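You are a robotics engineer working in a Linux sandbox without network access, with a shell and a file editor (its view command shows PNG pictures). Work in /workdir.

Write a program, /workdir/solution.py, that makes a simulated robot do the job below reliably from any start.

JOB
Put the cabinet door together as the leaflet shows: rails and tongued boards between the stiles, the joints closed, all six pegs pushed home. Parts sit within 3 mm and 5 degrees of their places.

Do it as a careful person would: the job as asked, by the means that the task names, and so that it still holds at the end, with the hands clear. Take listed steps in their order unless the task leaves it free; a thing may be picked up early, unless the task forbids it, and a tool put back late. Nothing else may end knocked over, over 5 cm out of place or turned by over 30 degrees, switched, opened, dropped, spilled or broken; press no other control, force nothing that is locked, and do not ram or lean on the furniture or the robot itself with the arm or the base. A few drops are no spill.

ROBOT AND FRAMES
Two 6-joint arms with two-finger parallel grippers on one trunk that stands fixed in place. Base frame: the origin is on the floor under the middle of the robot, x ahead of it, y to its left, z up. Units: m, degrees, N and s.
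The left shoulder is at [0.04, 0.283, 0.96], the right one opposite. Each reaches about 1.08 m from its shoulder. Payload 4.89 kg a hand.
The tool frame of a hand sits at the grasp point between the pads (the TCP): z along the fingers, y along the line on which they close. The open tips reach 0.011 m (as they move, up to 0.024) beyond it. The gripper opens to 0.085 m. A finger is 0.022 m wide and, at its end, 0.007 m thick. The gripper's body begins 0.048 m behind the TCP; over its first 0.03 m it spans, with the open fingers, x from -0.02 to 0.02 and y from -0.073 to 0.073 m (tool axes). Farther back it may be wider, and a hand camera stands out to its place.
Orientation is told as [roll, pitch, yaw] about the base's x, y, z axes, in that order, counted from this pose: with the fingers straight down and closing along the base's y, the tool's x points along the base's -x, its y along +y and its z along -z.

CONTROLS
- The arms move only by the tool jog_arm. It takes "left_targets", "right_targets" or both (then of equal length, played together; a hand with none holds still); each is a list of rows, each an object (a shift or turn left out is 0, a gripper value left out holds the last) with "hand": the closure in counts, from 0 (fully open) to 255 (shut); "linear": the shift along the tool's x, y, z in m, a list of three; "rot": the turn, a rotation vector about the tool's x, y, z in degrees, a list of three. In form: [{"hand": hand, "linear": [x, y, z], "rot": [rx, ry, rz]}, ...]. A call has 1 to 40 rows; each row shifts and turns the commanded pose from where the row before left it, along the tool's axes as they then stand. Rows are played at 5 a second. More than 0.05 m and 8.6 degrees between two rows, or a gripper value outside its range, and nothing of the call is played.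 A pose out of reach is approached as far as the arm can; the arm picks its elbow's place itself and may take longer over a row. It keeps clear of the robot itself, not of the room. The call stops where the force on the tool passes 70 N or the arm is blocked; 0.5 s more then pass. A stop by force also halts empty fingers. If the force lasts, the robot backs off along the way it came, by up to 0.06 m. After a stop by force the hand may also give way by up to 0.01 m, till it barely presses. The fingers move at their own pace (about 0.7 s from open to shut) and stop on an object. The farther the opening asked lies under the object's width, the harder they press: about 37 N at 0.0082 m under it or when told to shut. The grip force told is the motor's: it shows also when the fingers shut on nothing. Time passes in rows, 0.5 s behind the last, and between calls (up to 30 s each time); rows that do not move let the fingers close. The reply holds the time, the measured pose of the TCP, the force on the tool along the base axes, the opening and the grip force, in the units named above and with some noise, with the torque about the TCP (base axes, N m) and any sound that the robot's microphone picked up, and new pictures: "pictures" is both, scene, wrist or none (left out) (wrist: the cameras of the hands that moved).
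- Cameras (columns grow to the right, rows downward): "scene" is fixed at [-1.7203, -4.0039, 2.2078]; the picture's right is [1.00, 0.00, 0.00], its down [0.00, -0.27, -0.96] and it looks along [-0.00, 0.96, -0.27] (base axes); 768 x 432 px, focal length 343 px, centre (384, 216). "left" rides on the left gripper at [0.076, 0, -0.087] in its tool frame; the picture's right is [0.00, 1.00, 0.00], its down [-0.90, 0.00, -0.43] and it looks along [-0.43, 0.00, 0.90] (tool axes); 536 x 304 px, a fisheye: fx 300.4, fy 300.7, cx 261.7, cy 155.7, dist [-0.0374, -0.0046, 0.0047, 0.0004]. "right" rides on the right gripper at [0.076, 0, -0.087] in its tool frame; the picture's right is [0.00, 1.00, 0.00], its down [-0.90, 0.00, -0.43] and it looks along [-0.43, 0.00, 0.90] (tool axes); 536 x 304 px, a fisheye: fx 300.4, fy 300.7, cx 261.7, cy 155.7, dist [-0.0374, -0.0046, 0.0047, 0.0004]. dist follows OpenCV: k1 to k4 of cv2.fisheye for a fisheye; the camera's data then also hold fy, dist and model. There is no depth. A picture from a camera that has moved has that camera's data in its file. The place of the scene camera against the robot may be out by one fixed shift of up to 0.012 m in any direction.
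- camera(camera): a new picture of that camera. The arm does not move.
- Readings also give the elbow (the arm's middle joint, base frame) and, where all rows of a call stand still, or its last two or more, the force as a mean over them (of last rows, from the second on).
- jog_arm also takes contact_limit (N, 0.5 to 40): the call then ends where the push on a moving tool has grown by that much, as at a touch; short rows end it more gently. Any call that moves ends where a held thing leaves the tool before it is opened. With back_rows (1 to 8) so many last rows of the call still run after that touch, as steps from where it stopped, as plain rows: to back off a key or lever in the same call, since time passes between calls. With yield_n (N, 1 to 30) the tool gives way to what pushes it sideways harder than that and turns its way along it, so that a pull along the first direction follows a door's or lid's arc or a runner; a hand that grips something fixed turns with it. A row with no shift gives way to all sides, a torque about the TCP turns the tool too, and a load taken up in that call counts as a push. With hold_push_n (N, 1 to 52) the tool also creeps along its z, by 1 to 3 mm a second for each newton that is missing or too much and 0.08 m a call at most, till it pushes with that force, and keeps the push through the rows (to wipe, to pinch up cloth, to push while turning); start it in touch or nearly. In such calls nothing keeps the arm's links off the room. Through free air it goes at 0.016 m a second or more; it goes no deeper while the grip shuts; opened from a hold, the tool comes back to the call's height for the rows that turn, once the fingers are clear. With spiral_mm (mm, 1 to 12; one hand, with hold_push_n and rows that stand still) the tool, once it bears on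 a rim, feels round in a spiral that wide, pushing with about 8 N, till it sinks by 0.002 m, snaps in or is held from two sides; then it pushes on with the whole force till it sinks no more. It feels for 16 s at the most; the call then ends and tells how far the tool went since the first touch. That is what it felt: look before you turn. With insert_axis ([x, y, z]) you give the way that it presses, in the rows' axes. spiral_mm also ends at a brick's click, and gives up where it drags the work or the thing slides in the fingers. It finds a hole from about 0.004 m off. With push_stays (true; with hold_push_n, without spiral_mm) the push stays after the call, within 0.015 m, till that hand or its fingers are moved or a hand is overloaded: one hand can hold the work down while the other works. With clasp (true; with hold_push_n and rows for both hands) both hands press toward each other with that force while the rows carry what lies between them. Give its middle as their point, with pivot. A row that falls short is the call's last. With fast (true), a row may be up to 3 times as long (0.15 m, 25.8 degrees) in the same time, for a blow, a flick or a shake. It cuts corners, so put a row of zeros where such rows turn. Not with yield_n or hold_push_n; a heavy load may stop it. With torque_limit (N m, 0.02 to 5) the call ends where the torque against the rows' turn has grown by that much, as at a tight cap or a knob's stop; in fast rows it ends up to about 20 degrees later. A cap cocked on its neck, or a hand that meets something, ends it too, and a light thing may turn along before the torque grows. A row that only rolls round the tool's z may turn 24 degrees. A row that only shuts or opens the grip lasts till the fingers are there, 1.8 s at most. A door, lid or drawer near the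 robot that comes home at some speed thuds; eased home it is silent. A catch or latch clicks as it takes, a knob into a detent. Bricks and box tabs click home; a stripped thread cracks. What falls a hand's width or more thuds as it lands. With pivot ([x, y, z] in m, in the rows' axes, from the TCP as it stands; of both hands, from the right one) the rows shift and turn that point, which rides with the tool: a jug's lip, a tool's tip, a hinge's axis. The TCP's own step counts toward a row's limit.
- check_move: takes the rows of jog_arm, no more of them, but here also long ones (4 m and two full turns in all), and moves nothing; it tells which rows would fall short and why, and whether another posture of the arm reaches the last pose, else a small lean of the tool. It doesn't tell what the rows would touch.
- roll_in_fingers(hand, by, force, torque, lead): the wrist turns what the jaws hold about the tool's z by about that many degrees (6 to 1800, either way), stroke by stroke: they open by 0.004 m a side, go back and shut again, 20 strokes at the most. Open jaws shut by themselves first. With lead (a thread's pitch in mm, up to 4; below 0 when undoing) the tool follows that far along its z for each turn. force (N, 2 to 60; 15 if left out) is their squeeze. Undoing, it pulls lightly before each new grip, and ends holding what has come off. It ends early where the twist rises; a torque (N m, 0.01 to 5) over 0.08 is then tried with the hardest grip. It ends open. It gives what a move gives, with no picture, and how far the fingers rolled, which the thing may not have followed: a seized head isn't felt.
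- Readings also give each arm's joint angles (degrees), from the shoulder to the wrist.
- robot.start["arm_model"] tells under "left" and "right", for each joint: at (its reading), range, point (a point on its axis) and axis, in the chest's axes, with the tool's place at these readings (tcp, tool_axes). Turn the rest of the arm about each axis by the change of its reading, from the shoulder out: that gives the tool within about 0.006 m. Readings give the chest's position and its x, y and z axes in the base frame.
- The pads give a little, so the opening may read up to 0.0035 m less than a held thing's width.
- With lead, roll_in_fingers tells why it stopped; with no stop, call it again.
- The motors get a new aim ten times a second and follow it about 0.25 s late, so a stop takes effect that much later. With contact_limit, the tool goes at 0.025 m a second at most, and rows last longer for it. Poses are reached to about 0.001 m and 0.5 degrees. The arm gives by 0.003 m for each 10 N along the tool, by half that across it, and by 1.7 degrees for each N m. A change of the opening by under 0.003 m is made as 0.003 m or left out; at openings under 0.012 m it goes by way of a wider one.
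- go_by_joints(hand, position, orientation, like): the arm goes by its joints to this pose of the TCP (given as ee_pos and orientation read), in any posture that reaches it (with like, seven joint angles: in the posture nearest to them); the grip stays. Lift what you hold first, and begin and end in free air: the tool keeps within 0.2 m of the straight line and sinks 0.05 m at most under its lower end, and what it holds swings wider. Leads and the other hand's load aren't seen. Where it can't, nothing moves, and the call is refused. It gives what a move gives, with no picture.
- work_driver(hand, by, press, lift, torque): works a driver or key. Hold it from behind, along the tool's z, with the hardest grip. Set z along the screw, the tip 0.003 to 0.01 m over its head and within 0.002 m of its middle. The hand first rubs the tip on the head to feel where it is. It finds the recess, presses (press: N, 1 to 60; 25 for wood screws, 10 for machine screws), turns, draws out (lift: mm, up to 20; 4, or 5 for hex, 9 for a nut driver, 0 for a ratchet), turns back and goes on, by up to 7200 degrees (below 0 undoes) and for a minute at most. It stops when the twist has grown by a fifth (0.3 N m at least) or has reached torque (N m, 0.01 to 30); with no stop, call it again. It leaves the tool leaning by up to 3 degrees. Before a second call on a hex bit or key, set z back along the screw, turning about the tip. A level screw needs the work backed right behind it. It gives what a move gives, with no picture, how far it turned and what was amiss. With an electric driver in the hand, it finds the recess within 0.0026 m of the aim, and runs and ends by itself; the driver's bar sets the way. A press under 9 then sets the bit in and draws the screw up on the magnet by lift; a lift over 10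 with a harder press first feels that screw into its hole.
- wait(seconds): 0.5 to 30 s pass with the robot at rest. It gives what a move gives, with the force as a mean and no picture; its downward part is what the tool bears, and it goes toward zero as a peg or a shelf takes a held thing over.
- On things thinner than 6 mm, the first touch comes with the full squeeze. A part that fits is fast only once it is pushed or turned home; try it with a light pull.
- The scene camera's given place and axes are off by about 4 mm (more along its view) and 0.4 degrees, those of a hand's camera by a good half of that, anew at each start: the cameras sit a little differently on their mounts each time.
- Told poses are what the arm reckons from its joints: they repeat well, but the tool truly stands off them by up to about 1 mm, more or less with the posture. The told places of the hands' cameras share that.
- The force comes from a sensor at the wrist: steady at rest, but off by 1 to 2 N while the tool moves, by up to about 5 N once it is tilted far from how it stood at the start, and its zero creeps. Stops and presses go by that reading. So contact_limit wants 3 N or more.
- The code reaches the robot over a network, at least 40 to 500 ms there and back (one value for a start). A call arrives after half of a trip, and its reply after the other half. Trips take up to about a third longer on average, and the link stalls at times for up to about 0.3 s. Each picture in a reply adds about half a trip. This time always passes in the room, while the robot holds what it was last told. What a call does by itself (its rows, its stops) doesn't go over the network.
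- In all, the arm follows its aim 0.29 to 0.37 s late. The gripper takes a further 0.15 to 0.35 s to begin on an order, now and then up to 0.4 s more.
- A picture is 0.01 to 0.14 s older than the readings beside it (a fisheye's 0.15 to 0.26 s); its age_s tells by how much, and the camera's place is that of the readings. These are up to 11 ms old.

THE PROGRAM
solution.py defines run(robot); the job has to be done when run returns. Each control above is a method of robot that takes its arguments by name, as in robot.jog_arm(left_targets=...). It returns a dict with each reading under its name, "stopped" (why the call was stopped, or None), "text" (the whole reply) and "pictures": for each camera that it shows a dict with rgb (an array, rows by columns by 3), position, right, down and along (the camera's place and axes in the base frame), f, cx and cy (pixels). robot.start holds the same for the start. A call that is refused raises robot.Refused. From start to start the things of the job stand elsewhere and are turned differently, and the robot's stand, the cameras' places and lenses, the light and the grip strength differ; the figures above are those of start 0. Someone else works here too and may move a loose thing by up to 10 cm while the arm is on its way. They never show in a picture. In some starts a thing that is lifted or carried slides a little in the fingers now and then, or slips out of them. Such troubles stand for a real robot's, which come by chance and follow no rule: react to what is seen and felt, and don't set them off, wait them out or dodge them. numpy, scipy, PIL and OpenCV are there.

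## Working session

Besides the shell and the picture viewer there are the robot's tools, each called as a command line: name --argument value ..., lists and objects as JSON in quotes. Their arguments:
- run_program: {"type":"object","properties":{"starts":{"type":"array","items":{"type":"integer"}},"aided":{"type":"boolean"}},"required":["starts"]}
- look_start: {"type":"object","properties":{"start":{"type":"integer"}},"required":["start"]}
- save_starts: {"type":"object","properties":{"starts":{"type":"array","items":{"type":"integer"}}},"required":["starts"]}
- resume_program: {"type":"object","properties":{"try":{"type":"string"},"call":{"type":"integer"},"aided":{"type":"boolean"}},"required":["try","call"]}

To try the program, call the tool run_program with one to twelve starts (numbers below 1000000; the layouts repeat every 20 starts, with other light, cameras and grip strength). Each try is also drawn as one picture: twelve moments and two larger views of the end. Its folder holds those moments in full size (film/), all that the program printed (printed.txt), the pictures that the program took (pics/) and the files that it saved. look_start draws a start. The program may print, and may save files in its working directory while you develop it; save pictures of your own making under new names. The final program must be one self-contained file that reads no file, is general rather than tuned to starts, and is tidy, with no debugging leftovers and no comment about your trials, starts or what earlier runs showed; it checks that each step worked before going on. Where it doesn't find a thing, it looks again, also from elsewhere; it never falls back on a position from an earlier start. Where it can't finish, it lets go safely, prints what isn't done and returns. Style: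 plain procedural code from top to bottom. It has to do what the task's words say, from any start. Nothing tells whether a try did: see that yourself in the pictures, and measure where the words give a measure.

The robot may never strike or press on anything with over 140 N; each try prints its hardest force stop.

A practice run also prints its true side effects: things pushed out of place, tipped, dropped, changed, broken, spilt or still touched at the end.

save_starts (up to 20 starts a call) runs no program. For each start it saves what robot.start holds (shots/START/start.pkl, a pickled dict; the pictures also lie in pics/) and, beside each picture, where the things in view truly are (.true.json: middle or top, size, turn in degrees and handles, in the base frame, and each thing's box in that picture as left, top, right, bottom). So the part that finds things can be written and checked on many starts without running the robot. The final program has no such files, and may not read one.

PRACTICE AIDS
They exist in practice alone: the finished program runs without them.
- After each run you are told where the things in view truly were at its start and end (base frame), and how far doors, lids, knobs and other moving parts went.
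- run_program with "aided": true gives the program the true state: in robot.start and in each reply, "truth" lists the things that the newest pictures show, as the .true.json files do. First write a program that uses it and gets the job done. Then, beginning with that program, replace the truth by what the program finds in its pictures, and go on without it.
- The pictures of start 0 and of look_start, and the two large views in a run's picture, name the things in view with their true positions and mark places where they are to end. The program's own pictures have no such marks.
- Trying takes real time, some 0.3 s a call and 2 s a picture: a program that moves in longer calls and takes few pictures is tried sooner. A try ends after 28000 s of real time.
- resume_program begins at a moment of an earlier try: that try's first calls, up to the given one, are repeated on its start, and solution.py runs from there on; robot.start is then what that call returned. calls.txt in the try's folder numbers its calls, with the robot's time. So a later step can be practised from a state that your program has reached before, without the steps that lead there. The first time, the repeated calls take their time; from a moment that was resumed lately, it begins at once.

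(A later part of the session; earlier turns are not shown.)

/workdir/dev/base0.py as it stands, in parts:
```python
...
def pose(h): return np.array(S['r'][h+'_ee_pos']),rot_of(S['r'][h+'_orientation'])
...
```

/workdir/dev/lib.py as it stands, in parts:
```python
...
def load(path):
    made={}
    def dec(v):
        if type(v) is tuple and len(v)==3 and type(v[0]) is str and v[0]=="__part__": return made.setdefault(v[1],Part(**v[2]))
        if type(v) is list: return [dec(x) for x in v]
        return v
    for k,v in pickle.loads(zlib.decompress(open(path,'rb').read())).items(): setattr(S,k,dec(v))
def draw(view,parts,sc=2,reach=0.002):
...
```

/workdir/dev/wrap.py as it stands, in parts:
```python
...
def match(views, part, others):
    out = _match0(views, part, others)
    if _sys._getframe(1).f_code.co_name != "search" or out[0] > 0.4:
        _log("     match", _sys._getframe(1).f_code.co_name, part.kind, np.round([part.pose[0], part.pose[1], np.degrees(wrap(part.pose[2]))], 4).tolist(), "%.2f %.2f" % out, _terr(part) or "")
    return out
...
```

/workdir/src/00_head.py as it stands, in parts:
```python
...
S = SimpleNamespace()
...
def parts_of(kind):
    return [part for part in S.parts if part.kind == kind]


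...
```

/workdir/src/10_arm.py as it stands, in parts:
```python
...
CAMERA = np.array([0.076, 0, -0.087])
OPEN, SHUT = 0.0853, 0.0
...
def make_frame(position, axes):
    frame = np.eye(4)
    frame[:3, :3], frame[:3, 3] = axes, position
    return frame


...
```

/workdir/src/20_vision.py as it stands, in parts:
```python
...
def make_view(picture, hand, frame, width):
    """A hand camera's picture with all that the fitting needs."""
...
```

```bash
cd /workdir; cat src/40_find.py src/50_handle.py
```

```text
# ---------------------------------------------------------------- finding the parts

CLEAR_SIGHT = np.array([-np.sin(15 * DEGREE), 0, np.cos(15 * DEGREE)])
GOOD_MATCH = 0.6


def take_view(hand):
    picture = S.robot.camera(camera=hand)["pictures"][hand]
    return make_view(picture, hand, tool_pose(hand), opening(hand))


def viewpoint(point, height, hands=HANDS, swivel=0.0, least_lean=0):
    """The hand and the most upright pose from which a camera at this height has a clear sight of a point."""
    heights = height_map(S.parts)
    hands = sorted(hands, key=lambda hand: np.linalg.norm(point - ARM_BASE[hand]))
    for lean, hand in itertools.product(np.arange(least_lean, 45, 8) * DEGREE, hands):
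        frame = leaning_frame(S.ahead + swivel, lean, bearing(point - ARM_BASE[hand]))
        ray = frame[:3, :3] @ CLEAR_SIGHT
        frame[:3, 3] = point + ray * height / ray[2] - frame[:3, :3] @ CAMERA
        if slack(hand, frame) > 0.01 and clearance(frame, hand_points(OPEN), heights) > 0.02:
            return hand, frame
    return None


def views_of(point, height, **how):
    """A view of a point on the bench as a list, which is empty where no arm gets there."""
    found = viewpoint(point, height, **how)
    if not found:
        return []
    travel(*found)
    return [take_view(found[0])]


def plausible(views, part):
    """Whether the part could lie at its pose, and a stile has or lacks the knob there as it should."""
    if covered(known_parts(part), to_world(part.pose, part.points - 0.008 * part.normals)).mean() > 0.3:
        return False
    if not part.kind.endswith("stile"):
        return True
    shades = shade(views, part, [KNOB, (-KNOB[0], -KNOB[1], KNOB[2])])
    return shades[0] < 0.6 if part.kind == "knobbed stile" else np.all(shades > 0.6)


def search(views, centre, radius, least=GOOD_MATCH):
    """Looks for all lost parts in these views, the long ones first."""
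    for kind in SIZE:
        lost = [part for part in parts_of(kind) if part.lost]
        if not lost:
            continue
        finds = []
        for pose, flip in itertools.product(likely_poses(views, lost[0], centre, radius, len(lost) + 4),
                                            (0, np.pi) if kind.endswith("stile") else (0,)):
            trial = Part(kind, pose + [0, 0, flip], lost[0].boxes, lost[0].points, lost[0].normals)
            fit(views, [trial], known_parts())
            share, shown = match(views, trial, known_parts())
            if share > least and shown > 0.5:
                finds.append((share, trial))
        for _, trial in sorted(finds, key=lambda find: -find[0]):
            if lost and plausible(views, trial):
                part = min(lost, key=lambda p: np.linalg.norm(p.pose[:2] - trial.pose[:2]))
                part.pose, part.lost = trial.pose, False
                lost.remove(part)


def update(views, focus=None):
    """Refits the parts that these views show well. Those that are not where they were count as lost."""
    for part in sorted(known_parts(), key=lambda p: p is not focus):
        before, least = part.pose, 0.12 if part is focus else 0.35
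        if max(len(visible_outline(view, part, known_parts())[0]) for view in views) > least * len(part.points):
            fit(views, [part], known_parts(part))
            share, shown = match(views, part, known_parts())
            if share < GOOD_MATCH:
                part.pose, part.lost = before, shown > 0.5 or part is focus
        elif part is focus:
            part.lost = True


def sweep(sides):
    """Views of the near and the far half of the bench, at these distances to the left of the kit's middle."""
    views = []
    for i, side in enumerate(sides):
        for depth, lean in ((-0.13, -12), (0.14, 8))[::(-1) ** i]:
            views += views_of(S.middle + turn(S.ahead) @ [depth, side, 0], 0.4, least_lean=lean)
    return views


def find_lost():
    """Looks again for the lost parts: where they last lay, then from other sides, then all over the bench."""
    for swivel, height in ((0, 0.32), (50 * DEGREE, 0.28), (-50 * DEGREE, 0.36)):
        for part in S.parts:
            views = views_of(centre_of(part), height, swivel=swivel) if part.lost else []
            if views:
                update(views)
                search(views, centre_of(part), 0.2)
    if any(part.lost for part in S.parts):
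        views = sweep((0.3, 0.1, -0.1, -0.3))
        update(views)
        search(views, S.middle, 0.65)
    for part in S.parts:
        if part.lost:
            raise Trouble(f"a {part.kind} is not to be found")


def find_edge(views):
    """The bench's near edge: the bearing of its inward normal, and its distance from the robot."""
    corners = np.concatenate([corners_of(part) for part in known_parts()])
    step, middle = 0.003, corners.mean(0)
    grid = plane_grid(middle, 0.6, step, 0)
    colours, best = mosaic(views, grid), (0, S.ahead, (corners @ heading(S.ahead)).min())
    for ahead in S.ahead + np.arange(-25, 25, 0.5) * DEGREE:
        inward, along = heading(ahead), heading(ahead + np.pi / 2)
        depths = (corners @ inward).min() + np.arange(-0.18, 0.006, step)
        points = depths[:, None, None] * inward + (middle @ along + np.arange(-0.35, 0.35, 0.01))[:, None] * along
        rows = np.stack([sample(colours[..., c], (points - grid[0, 0])[..., :2] / step) for c in range(3)], -1)
        contrast = np.median(np.nan_to_num(np.linalg.norm(rows[2:] - rows[:-2], axis=-1)), axis=1)
        best = max(best, (contrast.max(), ahead, depths[contrast.argmax() + 1]))
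    return best[1:]


def map_bench(views):
    """Notes where parts may be laid down, and where the leaflet and other strange things stand."""
    S.ahead, S.edge = find_edge(views)
    origin, step = [0, 0, S.ahead], 0.005
    S.hub = to_world(origin, [S.edge + 0.03, to_local(origin, S.middle)[1], 0])
    corners = to_local(origin, np.concatenate([corners_of(part) for part in known_parts()]))
    (_, right, _), (far, left, _) = corners.min(0), corners.max(0)
    grid = plane_grid(S.middle, 0.75, step, 0)
    depth, side, _ = np.moveaxis(to_local(origin, grid), -1, 0)
    light = np.nan_to_num(mosaic(views, grid)[..., 1:].mean(-1))
    bare = (depth > S.edge + 0.04) & (cv2.dilate(covered(known_parts(), grid).astype(np.uint8), np.ones((11, 11))) == 0)
    usual = np.median(light[bare & (depth < far) & (side > right) & (side < left)])
    for _ in range(13):
        if abs(np.median(light[(depth > S.edge + 0.02) & (depth < far) & (np.abs(side - right + 0.015) < step)]) - usual) < 0.4:
            right -= 0.01
    S.off_bench = np.ones(MAP_SHAPE, np.uint8)
    paint(S.off_bench, to_world(origin, box_corners(((S.edge - 0.005, right, 0), (far + 0.04, left + 0.02, 0)))), 0)
    bright = cv2.morphologyEx((bare & (light > usual + 0.45)).astype(np.uint8), cv2.MORPH_CLOSE, np.ones((9, 9)))
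    count, labels = cv2.connectedComponents(cv2.morphologyEx(bright, cv2.MORPH_OPEN, np.ones((5, 5))))
    for label in range(1, count):
        paint(S.obstacles, grid[labels == label], TALL)
    S.obstacles = cv2.dilate(S.obstacles, np.ones((11, 11)))


def feel_bench():
    """Measures the bench's height by touching a free spot with the shut fingers."""
    hand = min(HANDS, key=lambda h: np.linalg.norm(S.middle - ARM_BASE[h]))
    spots = plane_grid(S.middle, 0.2, 0.02, 0).reshape(-1, 3)
    for spot in sorted(spots, key=lambda point: np.linalg.norm(point - S.hub - 0.1 * heading(S.ahead))):
        frame = tool_frame(spot + finger_reach(SHUT) * UP, S.ahead)
        on_bench = not S.off_bench[map_cells(spot + box_corners(post(0, 0, 0.03, 0)))].any()
        if on_bench and slack(hand, frame) > 0.03 and not covered(S.parts, spot + box_points(post(0, 0, 0.035, 0), 0.01)).any():
            travel(hand, shifted(frame, 0.07 * UP), SHUT)
            if touch_down(hand, frame):
                height = S.aim[hand][2, 3] - finger_reach(SHUT)
                S.bench = height if abs(height - S.bench) < 0.008 else S.bench
            go(hand, shifted(frame, 0.07 * UP))
            return


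def look_here(hand, part):
    """Refits a part, and what else is in sight, from where the hand stands."""
    view = take_view(hand)
    update([view], part)
    if part.lost:
        raise Trouble(f"the {part.kind} is not where it was")
    return view


def survey():
    """Finds the parts and the bench, and measures how the cameras sit on the hands."""
    views = sweep([0.0])
    search(views, S.middle, 0.45, least=0.1)
    stiles = [centre_of(part) for part in known_parts() if part.kind.endswith("stile")]
    if stiles:
        S.ahead, _ = find_edge(views)
        S.middle = to_world([0, 0, S.ahead], [0.82, np.mean(stiles, 0) @ heading(S.ahead + np.pi / 2), 0])
    views += sweep([0.26]) + sweep([-0.12, -0.32])
    search(views, S.middle, 0.65, least=0.1)
    if not known_parts():
        raise Trouble("no part of the door is in sight")
    fit(views, known_parts(), calibrate=True, reaches=(0.007, 0.005, 0.004, 0.003, 0.002))
    for part in known_parts():
        part.lost = part.kind.endswith("stile") or match(views, part, known_parts())[0] < GOOD_MATCH
    search(views, S.middle, 0.65)
    find_lost()
    map_bench(views)
    for hand in HANDS[::-1]:
        for swivel, height in ((85, 0.21), (0, 0.19), (-85, 0.21)):
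            views += views_of(centre_of(parts_of("knobbed stile")[0]), height, hands=[hand], swivel=swivel * DEGREE)
    feel_bench()
    fit(views, S.parts, calibrate=True, reaches=(0.004, 0.003, 0.002, 0.002))


# ---------------------------------------------------------------- moving loose parts

HOVER, TIP_GAP = 0.075, 0.0035
CARRY_GRIPS = {"rail": (0, -0.02, 0.02, -0.04, 0.04), "board": (0, -0.02, 0.02, -0.04, 0.04),
               "plain stile": (0, -0.018, 0.018, -0.035, 0.035), "knobbed stile": (0.005, -0.015, 0.025, -0.03)}


def footprint(kind, along=0.0, across=0.0):
    length, width, _ = SIZE[kind]
    return grown(((-length / 2, -width / 2, 0), (length / 2, width / 2, 0)), along, across)


def elbow_room(kind, pose):
    """Points all over the place that a part and the fingers at it take up."""
    return to_world(pose, box_points(footprint(kind, 0.012, 0.026), 0.008))


def reaches(hand, frames):
    """Whether the hand gets to these poses, and to the places above them from which it comes."""
    return (slack(hand, frames) > 0) & (slack(hand, shifted(frames, HOVER * UP)) > 0)


@functools.lru_cache
def grasps_of(kind, offsets):
    """Poses of the tool, in a part's frame, that take it across its width, and how awkward each is."""
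    frames, costs, width = [], [], SIZE[kind][1]
    for offset, lean, yaw in itertools.product(offsets, np.array([0, 8, -8, 16, -16, 24, -24, 32, -32]) * DEGREE, (0, np.pi)):
        frame = tool_frame(np.zeros(3), yaw, lean)
        tip_height = TIP_GAP + FINGER_HALF * abs(np.sin(lean))
        frame[:3, 3] = [offset, 0, 0.013] + frame[:3, 2] * ((0.013 - tip_height) / np.cos(lean) - finger_reach(width))
        frames.append(frame)
        costs.append(abs(offset - offsets[0]) / 0.025 + abs(lean) / (10 * DEGREE))
    alone, frames = new_part(kind, (0, 0, 0)), np.array(frames)
    free = clearance(part_frame(alone.pose) @ frames, hand_points(width + 0.014), height_map([alone])) > 0.002
    return frames[free], np.array(costs)[free]


def openings_at(hand, kind, pose, grasps, heights, wanted=True):
    """For each grasp, the opening with which the hand gets at a part in this pose, or 0."""
    frames = part_frame(pose) @ grasps
    fits, widths = reaches(hand, frames) & wanted, np.zeros(len(frames))
    for width in SIZE[kind][1] + np.array([0.009, 0.015, 0.024]):
        fits[fits] = clearance(frames[fits], hand_points(width), heights) > 0.002
        widths[fits] = width
    return widths


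def best_grasp(part, start, goals, heights, hands=HANDS, offsets=None, known=None):
    """The handiest grasp that serves both at the start and at one of the goals, or None.

    known holds the openings at poses that have been tried before.
    """
    grasps, costs = grasps_of(part.kind, offsets or CARRY_GRIPS[part.kind])
    best, known = None, {} if known is None else known
    for hand, goal in itertools.product(hands, goals):
        for pose in (start, goal):
            if (hand, *pose) not in known:
                known[(hand, *pose)] = openings_at(hand, part.kind, pose, grasps, heights)
            if not known[(hand, *pose)].any():
                break
        else:
            total = costs.copy()
            for pose in (start, goal):
                frames, widths = part_frame(pose) @ grasps, known[(hand, *pose)]
                total += np.where(widths > 0, 50 * (SIZE[part.kind][1] + 0.024 - widths), np.inf)
                total += 0.3 * np.abs(posture(hand, frames)[3]) - 30 * np.minimum(slack(hand, frames), 0.03)
            i = total.argmin()
            if total[i] < (best.cost if best else np.inf):
                best = SimpleNamespace(hand=hand, grasp=grasps[i], goal=np.array(goal), cost=total[i], action=carry,
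                                       widths=(known[(hand, *start)][i], known[(hand, *goal)][i]))
    return best


def best_drag(part, goal, heights):
    """A way to draw a part along the bench with a finger tip on its top, or None."""
    if abs(wrap(goal[2] - part.pose[2])) > 1e-6:
        return None
    shift = np.array([*(goal[:2] - part.pose[:2]), 0])
    steps = np.linspace(0, 1, int(np.linalg.norm(shift) / 0.015) + 2)[:, None] * shift
    swept = to_world(part.pose, box_points(footprint(part.kind), 0.012)) + steps[1:, None]
    if heights[map_cells(swept)].any():
        return None
    top, own = to_world(part.pose, [0, 0, SIZE[part.kind][2]]), height_map([part])
    for lean, hand, swivel in itertools.product(np.array([0, 15, 25, 35, 42, 48]) * DEGREE, HANDS, (0, np.pi / 2, -np.pi / 2)):
        toward = bearing(top - ARM_BASE[hand])
        frame = leaning_frame(toward + swivel, lean, toward)
        points = transform(frame, hand_points(SHUT))
        frame[:3, 3] = top - points[points[:, 2] < points[:, 2].min() + 0.001].mean(0)
        frames = shifted(np.repeat([frame], len(steps), 0), steps)
        if (reaches(hand, frames).all() and clearance(frame, hand_points(SHUT), own) > -0.002
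                and clearance(frames, hand_points(SHUT), heights).min() > 0.004):
            return SimpleNamespace(hand=hand, frame=shifted(frame, -top), goal=np.array(goal), action=drag)
    return None


def hover_over(part, hand, frame, alone=True):
    """Brings the hand over the pose at which it is to meet a part, and checks that the part still lies there."""
    before = part.pose
    travel(hand, shifted(frame, HOVER * UP), alone=alone)
    view = look_here(hand, part)
    moved = relative(before, part.pose)
    if np.hypot(*moved[:2]) > 0.008 or abs(moved[2]) > 4 * DEGREE:
        raise Trouble(f"the {part.kind} has moved")
    return view


def close_in(hand, frame, width):
    """Lowers the fingers to a pose beside a part; backs off if they land on something."""
    set_fingers(hand, width)
    if not go(hand, frame, 0.005, contact_limit=7):
        go(hand, shifted(frame, HOVER * UP))
        raise Trouble("the fingers landed on something")


def let_go(hand, width):
    set_fingers(hand, width)
    S.held[hand] = None
    go(hand, shifted(S.aim[hand], HOVER * UP), 0.02)


def grip(part, plan, alone=True):
    """Takes hold of a part where it lies. Gives the tool's pose in the part's frame, as the camera sees it."""
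    hand, width = plan.hand, SIZE[part.kind][1]
    hover_over(part, hand, part_frame(part.pose) @ plan.grasp, alone)
    close_in(hand, part_frame(part.pose) @ plan.grasp, plan.widths[0])
    set_fingers(hand, SHUT)
    if not -0.004 < opening(hand) - width < 0.002:
        let_go(hand, plan.widths[0])
        raise Trouble(f"the fingers missed the {part.kind}")
    S.held[hand] = part
    view, before = take_view(hand), part.pose
    fit([view], [part], known_parts(part), reaches=(0.003, 0.002))
    if match([view], part, known_parts())[0] < GOOD_MATCH / 2:
        part.pose = before
    pose = tool_pose(hand)
    pose[2, 3] = S.aim[hand][2, 3]
    return np.linalg.inv(part_frame(part.pose)) @ pose


def carry(part, plan):
    """Lifts a part and lays it down at the plan's goal."""
    hand, width = plan.hand, SIZE[part.kind][1]
    grasp = grip(part, plan)
    target = part_frame(plan.goal) @ grasp
    load = np.concatenate([box_points(grown(box, 0.005, 0.005), 0.011) for box in part.boxes])
    points = np.concatenate([hand_points(width), transform(np.linalg.inv(grasp), load)])
    frames = route(hand, S.aim[hand], shifted(target, 0.025 * UP), points, height_map(parts_but(part)))
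    if frames is None:
        let_go(hand, plan.widths[0])
        raise Trouble(f"no way to carry the {part.kind}")
    if not move(hand, frames) or opening(hand) < width - 0.004:
        part.pose, part.lost = pose_in_hand(hand, grasp), True
        raise Trouble(f"the {part.kind} slipped on the way")
    go(hand, target, 0.003, contact_limit=9)
    part.pose = plan.goal
    if S.aim[hand][2, 3] - target[2, 3] > 0.008:
        raise Trouble(f"the {part.kind} landed on something")
    let_go(hand, plan.widths[1])
    set_fingers(hand, OPEN)
    look_here(hand, part)


def pose_in_hand(hand, grasp):
    frame = tool_pose(hand) @ np.linalg.inv(grasp)
    return np.array([*frame[:2, 3], bearing(frame[:3, 0])])


def drag(part, plan):
    """Draws a part along the bench with a finger tip on its top."""
    hand, lift = plan.hand, SIZE[part.kind][2] * UP
    hover_over(part, hand, shifted(plan.frame, centre_of(part) + lift))
    set_fingers(hand, SHUT)
    if not touch_down(hand, shifted(plan.frame, centre_of(part) + lift)):
        part.lost = True
        raise Trouble(f"the finger missed the {part.kind}")
    pressed = shifted(S.aim[hand], -0.002 * UP)
    drawn = shifted(pressed, [*(plan.goal[:2] - part.pose[:2]), 0])
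    move(hand, [pressed] + line(hand, pressed, drawn, 0.008))
    part.pose = plan.goal
    go(hand, shifted(S.aim[hand], HOVER * UP), 0.02)
    set_fingers(hand, OPEN)
    look_here(hand, part)


def spots_for(part, barred, goal_yaw):
    """Poses at which a part would lie on the bench, with a margin to the barred cells of the map."""
    depths, sides = np.meshgrid(np.arange(-0.3, 0.3, 0.01), np.arange(-0.6, 0.6, 0.025))
    grid = S.middle + np.stack([depths, sides, 0 * sides], -1).reshape(-1, 3) @ turn(S.ahead).T
    barred = (barred > 0) | (S.off_bench > 0)
    grid, outline, spots = grid[~barred[map_cells(grid)]], box_points(footprint(part.kind, 0.012, 0.016), 0.02), []
    for yaw in (part.pose[2], *(goal_yaw + np.arange(12) * np.pi / 6)):
        free = ~barred[map_cells(grid[:, None] + outline @ turn(yaw).T)].any(1)
        spots += [(x, y, yaw) for x, y, _ in grid[free]]
    return np.reshape(spots, (-1, 3))


def remoteness(spots):
    """How far these spots lie beyond the easy reach of the nearer arm."""
    distance = np.min([np.linalg.norm(spots[..., :2] - ARM_BASE[hand][:2], axis=-1) for hand in HANDS], axis=0)
    return np.maximum(distance - 0.86, 0)


def staging_move(part, goals, heights, known):
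    """A move to a spot from which the part can be carried to a goal, or else to one within easier reach."""
    spots = spots_for(part, heights, goals[0][2])
    away = np.linalg.norm(spots[:, :2] - part.pose[:2], axis=1)
    costs = away + 0.5 * np.linalg.norm(spots[:, :2] - goals[0][:2], axis=1) + 3 * remoteness(spots)
    if not best_grasp(part, part.pose, [part.pose], heights, known=known):
        costs[spots[:, 2] != part.pose[2]] = np.inf
    spots = [spots[i] for i in np.argsort(costs)[:1500] if costs[i] < np.inf and away[i] > 0.015]
    for direct, spot in itertools.product((True, False), spots):
        if best_grasp(part, spot, goals if direct else [spot], heights, known=known):
            plan = best_grasp(part, part.pose, [spot], heights, known=known) or best_drag(part, spot, heights)
            if plan:
                return plan
    return None


def set_aside(part, place):
    """Moves a loose part off a place, to where it stays out of the way for longest."""
    heights, goal_yaw = height_map(parts_but(part)), S.site[2] + (np.pi if part.kind.endswith("stile") else np.pi / 2)
    barred, needed = heights.copy(), np.zeros(MAP_SHAPE, np.uint8)
    paint(barred, place, TALL)
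    for urgency, (kind, seat) in enumerate([step for step in S.steps if step[0] != "knobbed stile"][::-1]):
        for out in (0, FEEDS[kind].start):
            paint(needed, elbow_room(kind, compose(S.site, np.add(seat, (0, out, 0)))), 8 + urgency)
    spots, outline, known = spots_for(part, barred, goal_yaw), box_points(footprint(part.kind, 0.005, 0.005), 0.025), {}
    costs = np.array([0.06 * needed[map_cells(to_world(spot, outline))].max() for spot in spots])
    costs += 0.5 * np.linalg.norm(spots[:, :2] - part.pose[:2], axis=1) + 2 * remoteness(spots)
    costs += 0.03 * np.abs(wrap(spots[:, 2] - goal_yaw))
    for spot in spots[np.argsort(costs)]:
        plan = best_grasp(part, part.pose, [spot], heights, known=known) or best_drag(part, spot, heights)
        if plan:
            return plan.action(part, plan)
    raise Trouble(f"no room to set the {part.kind} aside")


def bring(part, goals):
    """Lays a part down at one of these poses, which all take up the same place, after clearing that place."""
    place = elbow_room(part.kind, goals[0])
    for other in parts_but(part, S.door, *parts_of("peg block")):
        if covered([other], place).any():
            set_aside(other, place)
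    for _ in range(4):
        heights, known = height_map(parts_but(part)), {}
        plan = best_grasp(part, part.pose, goals, heights, known=known)
        if plan:
            return carry(part, plan)
        plan = staging_move(part, goals, heights, known)
        if not plan:
            break
        plan.action(part, plan)
    raise Trouble(f"no way to bring the {part.kind} to its place")
```

```bash
cd /workdir; cat src/60_fit.py src/90_run.py dev/wrap.py dev/e1.py dev/lib.py dev/lg.py build.py
```

```text
# ---------------------------------------------------------------- joining the parts

# Where the parts belong, in the frame of the plain stile.
SEATS = {
    "rail": [(x, 0.082, np.pi / 2) for x in JOINTS],
    "board": [(x, 0.082, np.pi / 2) for x in (0.100, 0.048, -0.100, -0.048)],
    "knobbed stile": [(0, 0.164, np.pi)],
}
# How far out from its seat a part is laid down, how far out the fingers let go of it, and where they hold it.
FEEDS = {
    "rail": SimpleNamespace(start=0.040, end=0.0, grips=(0.04, -0.04, 0.025, -0.025)),
    "board": SimpleNamespace(start=0.144, end=0.070, grips=(0.04, -0.04)),
    "knobbed stile": SimpleNamespace(start=0.040, end=0.020, grips=(-0.036, 0.036, -0.05)),
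}
PUSH_WIDTH = 0.032


def choose_site():
    """Picks the plain stile's place along the bench's near edge: clear of the peg block and handy for both arms."""
    yard = Part("yard", np.zeros(3), [((-0.199, -0.05, 0), (0.199, 0.23, 0))], None, None)
    outlines = [(part, to_world(part.pose, part.points)) for part in S.parts if not part.kind.endswith("stile")]
    best = np.inf, None
    for side in np.arange(-0.25, 0.25, 0.005):
        yard.pose = compose([*S.hub[:2], S.ahead - np.pi / 2], (side, 0.005, 0))
        cost = max(np.linalg.norm(centre_of(yard) - ARM_BASE[hand]) for hand in HANDS)
        cost += sum(1 if part.kind == "peg block" else 0.02 for part, points in outlines if covered([yard], points).any())
        best = min(best, (cost, tuple(yard.pose)))
    S.site = np.array(best[1])
    S.hub = to_world(S.site, [0, 0.06, 0])


def lay_stile():
    off = relative(S.site, S.door.pose)
    if np.hypot(*off[:2]) > 0.006 or abs(off[2]) > 2 * DEGREE:
        bring(S.door, [S.site])


def seat_poses(kind, seat, out):
    """The poses of a part that stands so far out from its seat; rails and boards fit either way round."""
    flips = (0,) if kind.endswith("stile") else (0, np.pi)
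    return [compose(S.door.pose, np.add(seat, (0, out, flip))) for flip in flips]


def seat_error(part, seat):
    """How far a part stands from its seat: along the stile, out from it, and in its turn."""
    error = relative(S.door.pose, part.pose) - seat
    error[2] = wrap(error[2], 2 * np.pi if part.kind.endswith("stile") else np.pi)
    return error


def pressing_hand(x):
    """The hand that works on the far side of the door at this place along the stile."""
    return min(HANDS, key=lambda hand: np.linalg.norm(to_world(S.door.pose, [x, 0.2, 0]) - ARM_BASE[hand]))


def finger_pose(x, face, lean, top=None):
    """The tool's pose at which its finger tips just touch the back of the plain stile,
    or, from the far side, a face of this height."""
    frame = tool_frame(np.zeros(3), np.pi / 2, lean)
    height = TIP_GAP + FINGER_HALF * np.sin(lean)
    if top is None:
        y = face - FINGER_HALF * np.cos(lean)
    else:
        y = face + FINGER_HALF / np.cos(lean) + (top - height) * np.tan(lean)
    frame[:3, 3] = [x, y, height] - frame[:3, 2] * finger_reach(PUSH_WIDTH)
    return part_frame(S.door.pose) @ frame


def back_up(hand, x):
    """Sets a hand behind the plain stile, leaning away from the other hand."""
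    frames = [finger_pose(x, -0.022, lean * DEGREE) for lean in (27, 34)]
    frame = max(frames, key=lambda f: min(slack(hand, f), 0.02))
    if np.linalg.norm((S.aim[hand] - frame)[:3, 3]) > 0.006:
        if S.aim[hand][2, 3] < S.bench + 0.06:
            stand_back(hand)
        behind = shifted(frame, to_world(S.door.pose, [0, -0.007, 0]) - centre_of(S.door))
        travel(hand, shifted(behind, HOVER * UP), PUSH_WIDTH, alone=False)
        close_in(hand, behind, PUSH_WIDTH)
    go(hand, frame, 0.004)


def stand_back(hand):
    inward = heading(S.door.pose[2] + np.pi / 2)
    clear = shifted(S.aim[hand], -0.008 * inward)
    move(hand, [clear, clear] + line(hand, clear, shifted(clear, HOVER * UP), 0.025))


def inspect(part, seat):
    """Looks at a part and the door together, so that they are measured against each other."""
    point = to_world(S.door.pose, [seat[0], 0.05, 0])
    views = views_of(point, 0.24, hands=[pressing_hand(seat[0])])
    for body in (S.door, part):
        before = body.pose
        fit(views, [body], known_parts(body))
        if match(views, body, known_parts())[0] < GOOD_MATCH:
            body.pose, body.lost = before, True
    if S.door.lost or part.lost:
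        raise Trouble(f"the {part.kind} or the door is not where it was")


def feed(part, seat):
    """Slides a part that lies in front of its seat straight toward it, as far as the fingers can follow."""
    way, hand = FEEDS[part.kind], pressing_hand(seat[0])
    goal = min(seat_poses(part.kind, seat, way.end), key=lambda pose: abs(wrap(pose[2] - part.pose[2])))
    outward = np.sign(np.sin(goal[2] - S.door.pose[2]))
    grips = way.grips if part.kind.endswith("stile") else tuple(g for g in way.grips if g * outward > 0)
    plan = best_grasp(part, part.pose, [goal], height_map(parts_but(part, S.door)), [hand], grips)
    if not plan:
        raise Trouble(f"no grasp to slide the {part.kind} in")
    travel(hand, shifted(part_frame(part.pose) @ plan.grasp, HOVER * UP))
    back_up(OTHER[hand], to_local(S.door.pose, (part_frame(goal) @ plan.grasp)[:3, 3])[0])
    door, plan.widths = S.door.pose, np.minimum(plan.widths, SIZE[part.kind][1] + 0.015)
    grasp = grip(part, plan, alone=False)
    S.door.pose = door
    end = shifted(part_frame(goal) @ grasp, -0.0008 * UP)
    start = shifted(end, (seat_error(part, seat)[1] - way.end) * heading(door[2] + np.pi / 2))
    move(hand, line(hand, S.aim[hand], start, 0.003) + [start] + line(hand, start, end, 0.003), contact_limit=18)
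    part.pose = pose_in_hand(hand, grasp)
    let_go(hand, SIZE[part.kind][1] + 0.007)


def press(x, face, travel_by, top, force):
    """Pushes a face toward the plain stile, against the other hand, until the push has grown to this force."""
    hand, inward = pressing_hand(x), -heading(S.door.pose[2] + np.pi / 2)
    frames = [finger_pose(x, face + 0.007, lean * DEGREE, top) for lean in (0, 8, 16, 24, 30)]
    start = max(frames, key=lambda f: min(slack(hand, f), slack(hand, shifted(f, HOVER * UP)), 0.01))
    if S.aim[hand][2, 3] < S.bench + 0.06:
        stand_back(hand)
    if to_local(S.door.pose, S.aim[OTHER[hand]][:3, 3])[1] > 0 or to_local(S.door.pose, S.aim[hand][:3, 3])[1] < 0.12:
        park(hand)
    back_up(OTHER[hand], x)
    travel(hand, shifted(start, HOVER * UP), PUSH_WIDTH, alone=False)
    close_in(hand, start, PUSH_WIDTH)
    near = shifted(start, (0.007 + max(travel_by - 0.012, 0)) * inward)
    end = shifted(start, (0.007 + travel_by + 0.0005 * force) * inward)
    move(hand, line(hand, start, near, 0.004) + line(hand, near, end, 0.002), contact_limit=force)
    free = shifted(S.aim[hand], -(0.004 + 0.0004 * force) * inward)
    move(hand, line(hand, S.aim[hand], free, 0.006) + [free] + line(hand, free, shifted(free, HOVER * UP), 0.025))


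def join(part, seat):
    """From now on the part counts as a piece of the door."""
    door = S.door
    part.pose = compose(door.pose, seat)
    points, normals = to_local(door.pose, to_world(part.pose, part.points)), part.normals @ turn(seat[2]).T
    own, new = (~touches([other], to_world(body.pose, body.points), body.normals @ turn(body.pose[2]).T)
                for body, other in ((door, part), (part, door)))
    if part.kind.endswith("stile"):
        new[-16 * len(JOINTS):] = True
    door.points = np.concatenate([door.points[own], points[new]])
    door.normals = np.concatenate([door.normals[own], normals[new]])
    for box in part.boxes:
        corners = to_local(door.pose, to_world(part.pose, box_corners(box)))
        door.boxes.append((corners.min(0), corners.max(0)))
    S.parts.remove(part)


def press_home(part, seat, out):
    """Presses a part that stands at most so far out from its seat all the way in."""
    if part.kind == "knobbed stile":
        for x in (0.0, JOINTS[0], JOINTS[2]):
            press(x, seat[1] + 0.022 + out, out, 0.022, 40)
    else:
        press(seat[0], seat[1] + SIZE[part.kind][0] / 2 + out, out, TENON_TOP, 40 if part.kind == "rail" else 25)
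    stand_back(OTHER[pressing_hand(JOINTS[2] if part.kind == "knobbed stile" else seat[0])])
    part.pose = min(seat_poses(part.kind, seat, 0), key=lambda pose: abs(wrap(pose[2] - part.pose[2])))


def fit_part(kind, seat):
    """Brings the nearest part of a kind into a seat, and sees that it is home."""
    way = FEEDS[kind]
    front = to_world(S.door.pose, [seat[0], seat[1] + way.start / 2, 0])
    part = min(parts_of(kind), key=lambda p: np.linalg.norm(centre_of(p) - front))
    for _ in range(6):
        side, out, turned = seat_error(part, seat)
        if abs(side) > 0.006 or abs(turned) > 4 * DEGREE or out > way.start + 0.015:
            bring(part, seat_poses(kind, seat, way.start))
        elif out > way.start - 0.009:
            feed(part, seat)
            press_home(part, seat, way.start - 0.01 if kind != "board" else way.end + 0.005)
        elif out > 0.001:
            press_home(part, seat, out)
        else:
            return join(part, seat)
        inspect(part, seat)
    raise Trouble(f"the {kind} does not go home")


def begin(robot):
    S.robot, S.reading = robot, robot.start
    S.bench, S.mount = 0.74, {hand: np.zeros(6) for hand in HANDS}
    S.aim, S.doubt, S.held = {}, {}, {hand: None for hand in HANDS}
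    for hand in HANDS:
        reset_aim(hand)
    S.ahead = bearing(S.aim["left"][:3, 3] + S.aim["right"][:3, 3])
    S.hub, S.middle = (depth * heading(S.ahead) + S.bench * UP for depth in (0.6, 0.82))
    S.obstacles = np.zeros(MAP_SHAPE, np.uint8)
    S.parts = [new_part(kind, (0, 0, 0)) for kind in SIZE for _ in range(COUNT[kind])]
    for part in S.parts:
        part.lost = True
    S.door = parts_of("plain stile")[0]
    S.steps = [(kind, seat) for kind in SEATS for seat in SEATS[kind]]


def run(robot):
    begin(robot)
    survey()


# ======== dev wrapper ========
import pickle as _pk, traceback as _tb, sys as _sys, time as _time, zlib as _z, base64 as _b64
np.set_printoptions(precision=4, suppress=True, linewidth=220)
_LOG = open("log.txt", "w")
_N = [0]
def _log(*a):
    print(*a, file=_LOG); _LOG.flush()
def _stack():
    f, names = _sys._getframe(2), []
    while f:
        if f.f_code.co_filename == _stack.__code__.co_filename and not f.f_code.co_name.startswith(("_", "<")) and f.f_code.co_name not in ("run", "move", "go", "call"):
            names.append(f.f_code.co_name)
        f = f.f_back
    return ">".join(names[::-1][-4:])
_KIND = {'plain door stile':'plain stile','knobbed door stile':'knobbed stile','door rail':'rail','tongued board':'board','peg block':'peg block'}
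_TRUTH = []
def _things(r):
    t = r.get("truth")
    return (t["things"] if isinstance(t, dict) else t) or []
def _terr(part):
    c = [t for t in _TRUTH if _KIND.get(t["name"]) == part.kind]
    if not c: return None
    t = min(c, key=lambda t: np.linalg.norm(part.pose[:2] - t["centre"][:2]))
    yaw = np.radians(t["yaw"] + {'plain stile':180,'rail':90,'board':90}.get(part.kind, 0))
    e = relative([*t["centre"][:2], yaw], part.pose)
    return "(%.1f %.1f %.1f)" % (e[0]*1000, e[1]*1000, np.degrees(wrap(e[2], 2*np.pi if "stile" in part.kind else np.pi)))
class _Proxy:
    def __init__(s, r): s.r = r; s.start = r.start; s.Refused = r.Refused
    def __getattr__(s, name):
        def call(**k):
            _N[0] += 1
            opts = {a: b for a, b in k.items() if not a.endswith("_targets")}
            try:
                r = getattr(s.r, name)(**k)
            except s.r.Refused as e:
                _log(_N[0], _stack(), name, "REFUSED", e); raise
            if name == "camera":
                _TRUTH[:] = _things(r)
                _log(_N[0], _stack(), "camera", k["camera"])
                return r
            hs = [a[:-8] for a in k if a.endswith("_targets")] or [k.get("hand", "left")]
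            notes = [l[:230] for l in r["text"].split("\n") if l.strip() and not l.startswith(("time", "left_", "right_", "chest", "right joints", "left joints", "head"))]
            h = hs[0]; o = OTHER[h]
            if h + "_ee_pos" in r:
                _log(_N[0], f"t={r['time']:.0f}", _stack(), h[0].upper(), len(k.get(h + "_targets", [])), opts or "", r[h + "_ee_pos"], r[h + "_orientation"], "F", r[h + "_contact_force"], "w", r[h + "_gripper_width"],
                     ("oF", r[o + "_contact_force"]) if np.linalg.norm(r[o + "_contact_force"]) > 4 else "", notes or "")
            else:
                _log(_N[0], _stack(), name, notes)
            return r
        return call
_match0 = match
def match(views, part, others):
    out = _match0(views, part, others)
    if _sys._getframe(1).f_code.co_name != "search" or out[0] > 0.4:
        _log("     match", _sys._getframe(1).f_code.co_name, part.kind, np.round([part.pose[0], part.pose[1], np.degrees(wrap(part.pose[2]))], 4).tolist(), "%.2f %.2f" % out, _terr(part) or "")
    return out
_init0 = Trouble.__init__
def _tinit(s, *a):
    _log("  !! TROUBLE", _stack(), *a); _init0(s, *a)
Trouble.__init__ = _tinit
def _save(name):
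    d = {k: v for k, v in vars(S).items() if k not in ("robot",)}
    d["reading"] = {k: v for k, v in S.reading.items() if k not in ("pictures", "truth")}
    ids = {}
    def enc(v):
        if isinstance(v, Part): return ("__part__", ids.setdefault(id(v), len(ids)), dict(vars(v)))
        if type(v) is list: return [enc(x) for x in v]
        return v
    open(f"state_{_N[0]:04d}_{name}.bin", "wb").write(_z.compress(_pk.dumps({k: enc(v) for k, v in d.items()})))
    _log("== saved", name, _N[0])
def _load(robot, blob, n):
    made = {}
    def dec(v):
        if type(v) is tuple and len(v) == 3 and type(v[0]) is str and v[0] == "__part__": return made.setdefault(v[1], Part(**v[2]))
        if type(v) is list: return [dec(x) for x in v]
        return v
    for k, v in _pk.loads(_z.decompress(_b64.b64decode(blob))).items(): setattr(S, k, dec(v))
    S.robot = robot; _N[0] = n
_run0 = run
def run(robot):
    t = _time.time()
    try:
        (_main if "_main" in globals() else _run0)(_Proxy(robot))
    except Exception:
        _log(_tb.format_exc()); print(_tb.format_exc()[-600:])
    print("calls", _N[0], "real", round(_time.time() - t))
_se0 = seat_error
def seat_error(part, seat):
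    e = _se0(part, seat)
    _log("     seat_error", _sys._getframe(1).f_code.co_name, part.kind, seat[0], "side %.1f out %.1f turn %.2f" % (e[0]*1000, e[1]*1000, np.degrees(e[2])))
    return e
_grip0 = grip
def grip(part, plan, alone=True):
    g = _grip0(part, plan, alone)
    d = np.linalg.inv(plan.grasp) @ g
    _log("     grip", part.kind, plan.hand, "in tool mm", np.round(d[:3, 3] * 1000, 1), "deg", np.round(Rotation.from_matrix(d[:3, :3]).as_rotvec(degrees=True), 2))
    return g
def _main(robot):
    if "_BLOB" in globals(): _load(robot,_BLOB,_AT)
    else:
        begin(robot); survey(); choose_site(); _save("survey")
        lay_stile(); _save("stile")
    while S.steps:
        fit_part(*S.steps[0]); k=S.steps.pop(0)[0]; _save(k.split()[0])
import glob,sys,pickle,time,zlib
import numpy as np
src=''.join(open(f).read() for f in sorted(glob.glob('/workdir/src/*.py')))
exec(compile(src,'all','exec'),globals())
np.set_printoptions(precision=4,suppress=True,linewidth=200)
def load(path):
    made={}
    def dec(v):
        if type(v) is tuple and len(v)==3 and type(v[0]) is str and v[0]=="__part__": return made.setdefault(v[1],Part(**v[2]))
        if type(v) is list: return [dec(x) for x in v]
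        return v
    for k,v in pickle.loads(zlib.decompress(open(path,'rb').read())).items(): setattr(S,k,dec(v))
def draw(view,parts,sc=2,reach=0.002):
    im=cv2.resize(view.rgb.astype(np.uint8)[...,::-1].copy(),None,fx=sc,fy=sc,interpolation=cv2.INTER_CUBIC)
    cs,_=cv2.findContours(cv2.resize(1-view.clear,None,fx=sc,fy=sc),cv2.RETR_LIST,cv2.CHAIN_APPROX_NONE); cv2.drawContours(im,cs,-1,(255,128,0),1)
    for p in parts:
        pts,nr=visible_outline(view,p,parts)
        off,sl,f=find_edges(view,pts,nr,reach)
        for q,o,ff in zip(project(view,pts),off,f):
            cv2.circle(im,tuple(np.round((q+0.5)*sc-0.5).astype(int).tolist()),1,(0,255,0) if ff and abs(o)<1 else (0,0,255),-1)
    return im[::-1,::-1].copy()
def topview(views=None,half=0.65,step=0.0025):
    grid=plane_grid(S.middle,half,step,0)
    im=np.full(grid.shape,90,np.uint8) if views is None else np.clip(np.exp(np.nan_to_num(mosaic(views,grid)))-10,0,255).astype(np.uint8)[...,::-1].copy()
    h=height_map(S.parts)[map_cells(grid)]
    for m,c in ((h==255,(0,0,255)),((h>0)&(h<255),(0,255,0)),(S.off_bench[map_cells(grid)]==0,(255,255,0))):
        cs,_=cv2.findContours(m.astype(np.uint8),cv2.RETR_LIST,cv2.CHAIN_APPROX_NONE); cv2.drawContours(im,cs,-1,c,1)
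    return im.transpose(1,0,2)[::-1,::-1].copy()
import sys,re
# lg.py rundir from to [all]
lines=open(sys.argv[1]+'/log.txt').read().split('\n')
a,b=int(sys.argv[2]),int(sys.argv[3]); n=0
mode=sys.argv[4] if len(sys.argv)>4 else ''
for l in lines:
    m=re.match(r'(\d+) ',l)
    if m: n=int(m.group(1))
    if not a<=n<=b: continue
    if mode!='all':
        if 'take_view' in l: continue
        if m and re.search(r'travel [LR]|set_fingers',l) and "['" not in l and '["' not in l and 'grip>set_fingers' not in l: continue
        mm=re.search(r'match \w+ .*\] ([\d.]+) ([\d.]+)',l)
        if mm and float(mm.group(1))>0.85 and mode!='m': continue
    l=re.sub(r"; the commanded pose now.*","",l).replace("the force on the tool changed by as much as was asked","LIMIT").replace("'contact_limit': ","cl")
    print(l[:260].replace(', ',' '))cat: build.py: No such file or directory
```

```bash
cd /workdir; cat dev/build.py; ls . runs runs/012_start1; ls runs/012_start1/pics | tail -40; python dev/lg.py runs/012_start1 56 90 m; tail -30 runs/012_start1/calls.txt | cut -c1-160
```

```text
import sys,glob,base64,re
# build.py final | dev [experiment.py] [state.bin]
src=''.join(open(f).read() for f in sorted(glob.glob('/workdir/src/*.py')))
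if sys.argv[1]!='final':
    src+=open('/workdir/dev/wrap.py').read()
    for a in sys.argv[2:]:
        if a.endswith('.py'): src+='\n'+open(a).read()
        else: src+=f"\n_BLOB={base64.b64encode(open(a,'rb').read())!r}\n_AT={int(re.search(r'state_([0-9]+)',a).group(1))}\n"
compile(src,'solution.py','exec')
open('/workdir/solution.py','w').write(src)
print(len(src.splitlines()),'lines')
.:
dev
pics
runs
shots
solution.py
src
start0

runs:
002_start1
003_start0
004_start0
005_start10
006_start10
007_start10
008_start0
008_start18
008_start5
008_start8
009_start18
010_start0
010_start18
011_start1
011_start18
011_start5
011_start7
011_start8
012_start1

runs/012_start1:
calls.txt
film
film.png
log.txt
pics
printed.txt
solution.py
state_0036_survey.bin
state_0060_stile.bin
019_right.json
019_right.png
022_right.json
022_right.png
024_right.json
024_right.png
027_right.json
027_right.png
029_right.json
029_right.png
032_right.json
032_right.png
037_left.json
037_left.png
039_left.json
039_left.png
042_left.json
042_left.png
051_right.json
051_right.png
056_right.json
056_right.png
064_right.json
064_right.png
067_right.json
067_right.png
072_right.json
072_right.png
079_right.json
079_right.png
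083_left.json
083_left.png
088_left.json
088_left.png
095_left.json
095_left.png
097_left.json
097_left.png
105_left.json
105_left.png
56 t=156 lay_stile>bring>carry R 9 {cl9} [0.6525 -0.0179 0.7663] [0.4 0.1 90.5] F [-0.3 0.3 -1.2] w 0.0439  
58 t=160 lay_stile>bring>carry>let_go R 4  [0.6525 -0.0181 0.8407] [0.3 0.1 90.5] F [-0.3 -0.1 -0.1] w 0.0688  
     match update plain stile [0.6526 -0.0187 -89.6211] 1.00 0.56 (-0.3 0.6 0.4)
== saved stile 60
     seat_error fit_part rail -0.148 side -75.8 out 145.6 turn -13.61
     match update rail [0.8789 0.2072 166.8021] 0.68 0.89 (0.8 0.4 -0.2)
     match update rail [0.9296 0.3122 179.0886] 0.97 0.57 (0.6 0.2 0.1)
     match update rail [0.9307 0.3927 7.4082] 0.90 0.86 (0.8 0.6 0.4)
65 t=178 carry>grip>grip>close_in L 16 {cl7} [0.8794 0.2062 0.7657] [0.4 -0.3 -13.2] F [0.0 0.5 0.0] w 0.0684  
66 t=181 carry>grip>grip>set_fingers L 1  [0.8795 0.2063 0.7659] [0.4 -0.4 -13.2] F [0.1 0.7 0.0] w 0.0439  
     match grip rail [0.8789 0.2068 166.9061] 1.00 0.29 (0.7 0.9 -0.1)
     grip rail left in tool mm [-0.7 -0.3  0. ] deg [-0.4 -0.4  0.1]
68 t=184 fit_part>bring>carry L 10  [0.7749 0.1291 0.7907] [0.4 -0.7 0.1] F [0.6 0.7 -0.7] w 0.0439  
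69 t=187 fit_part>bring>carry L 9 {cl9} [0.7751 0.1291 0.7658] [0.4 -0.5 0.1] F [0.5 0.6 2.0] w 0.0439  
71 t=191 fit_part>bring>carry>let_go L 4  [0.7748 0.1294 0.8398] [0.4 -0.4 0.1] F [-0.1 0.7 -0.6] w 0.068  
     match update rail [0.7743 0.129 -179.8302] 0.68 0.89 (0.3 0.0 0.2)
     match update peg block [0.697 0.3392 86.9503] 1.00 0.44 (-0.2 1.0 -0.0)
     match update rail [0.9297 0.3915 7.1355] 0.86 0.37 (-0.3 -0.4 0.1)
     match inspect plain stile [0.6529 -0.0194 -89.6066] 1.00 0.74 (0.4 0.9 0.4)
     match inspect rail [0.7742 0.1288 -179.8408] 0.77 0.98 (0.2 -0.2 0.2)
     seat_error fit_part rail -0.148 side 0.7 out 40.3 turn -0.23
79 t=209 fit_part>feed>back_up>close_in R 16 {cl7} [0.603 0.1287 0.7703] [0.1 -26.9 0.6] F [-1.3 0.4 1.1] w 0.032  
80 t=211 fit_part>feed>back_up R 2  [0.6098 0.1287 0.7695] [0.1 -26.9 0.6] F [-1.8 0.1 0.7] w 0.032  
     match update rail [0.7739 0.1292 -179.8366] 0.52 0.61 (-0.1 0.2 0.2)
     match update rail [0.9291 0.3127 179.9652] 0.84 0.39 (0.1 0.7 1.0)
     match update rail [0.9296 0.392 7.6725] 0.81 0.50 (-0.4 0.0 0.7)
  !! TROUBLE grip>grip>hover_over>look_here the rail is not where it was
Traceback (most recent call last):
  File "solution.py" line 1395 in run
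    (_main if "_main" in globals() else _run0)(_Proxy(robot))
    ~~~~~~~~~~~~~~~~~~~~~~~~~~~~~~~~~~~~~~~~~~^^^^^^^^^^^^^^^
  File "solution.py" line 1417 in _main
    fit_part(*S.steps[0]); k=S.steps.pop(0)[0]; _save(k.split()[0])
    ~~~~~~~~^^^^^^^^^^^^^
  File "solution.py" line 1282 in fit_part
    feed(part seat)
    ~~~~^^^^^^^^^^^^
  File "solution.py" line 1216 in feed
    grasp = grip(part plan alone=False)
  File "solution.py" line 1406 in grip
    g = _grip0(part plan alone)
  File "solution.py" line 972 in grip
    hover_over(part hand part_frame(part.pose) @ plan.grasp alone)
    ~~~~~~~~~~^^^^^^^^^^^^^^^^^^^^^^^^^^^^^^^^^^^^^^^^^^^^^^^^^^^^^^^
  File "solution.py" line 948 in hover_over
    view = look_here(hand part)
  File "solution.py" line 820 in look_here
    raise Trouble(f"the {part.kind} is not where it was")
<run_path>.Trouble: the rail is not where it was


53 149.3 s jog_arm
54 149.8 s camera
55 153.5 s jog_arm
56 156.5 s jog_arm
57 158.4 s jog_arm
58 160.3 s jog_arm
59 162.2 s jog_arm
60 162.6 s camera
61 167.2 s jog_arm
62 171.3 s jog_arm
63 171.8 s camera
64 173.8 s jog_arm
65 178.1 s jog_arm
66 180.7 s jog_arm
67 181.1 s camera
68 184.4 s jog_arm
69 187.3 s jog_arm
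70 189.4 s jog_arm
71 191.3 s jog_arm
72 193.1 s jog_arm
73 193.5 s camera
74 196.1 s jog_arm
75 196.5 s camera
76 199.1 s jog_arm
77 203.6 s jog_arm
78 204.9 s jog_arm
79 209.2 s jog_arm
80 210.7 s jog_arm
81 212.6 s jog_arm
82 213.0 s camera
```

```bash
cd /workdir; cat runs/012_start1/pics/105_left.json | head -c 900; cat >> dev/lib.py <<'EOF'
import json
from PIL import Image
def picview(path,width=OPEN):
    j=json.load(open(path+'.json')); hand=path.split('_')[-1]
    j['rgb']=np.array(Image.open(path+'.png').convert('RGB'))
    A=np.array([j['right'],j['down'],j['along']])
    M=np.array([[0,1,0],[-0.9,0,-0.43],[-0.43,0,0.9]]); M/=np.linalg.norm(M,axis=1,keepdims=True)
    R=A.T@M
    frame=make_frame(np.array(j['position'])-R@CAMERA,R)
    return make_view(j,hand,frame,width)
EOF
cat > /tmp/a.py <<'EOF'
exec(open('/workdir/dev/lib.py').read())
load('/workdir/runs/012_start1/state_0060_stile.bin')
r=min(parts_of('rail'),key=lambda p:np.linalg.norm(p.pose[:2]-[0.8789,0.2072]))
r.pose=np.array([0.7739,0.1292,np.radians(-179.84)])
ims=[]
for n in ('095','097','105'):
    v=picview(f'/workdir/runs/012_start1/pics/{n}_left')
    print(match([v],r,S.parts))
    ims.append(draw(v,S.parts,2))
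cv2.imwrite('/tmp/o.png',np.vstack([ims[0],ims[2]]))
EOF
python /tmp/a.py
```

```text
{"position": [0.7394, 0.128, 0.927], "right": [-0.0021, 1.0, -0.0], "down": [0.901, 0.0019, 0.4338], "along": [0.4338, 0.0009, -0.901], "f": 300.4, "cx": 261.7, "cy": 155.7, "fy": 300.7, "dist": [-0.0374, -0.0046, 0.0047, 0.0004], "model": "fisheye", "age_s": 0.217}(np.float64(0.6808510638297872), 0.8917525773195877)
(np.float64(0.8548387096774194), 0.979381443298969)
(np.float64(0.5161290322580645), 0.6134020618556701)
```

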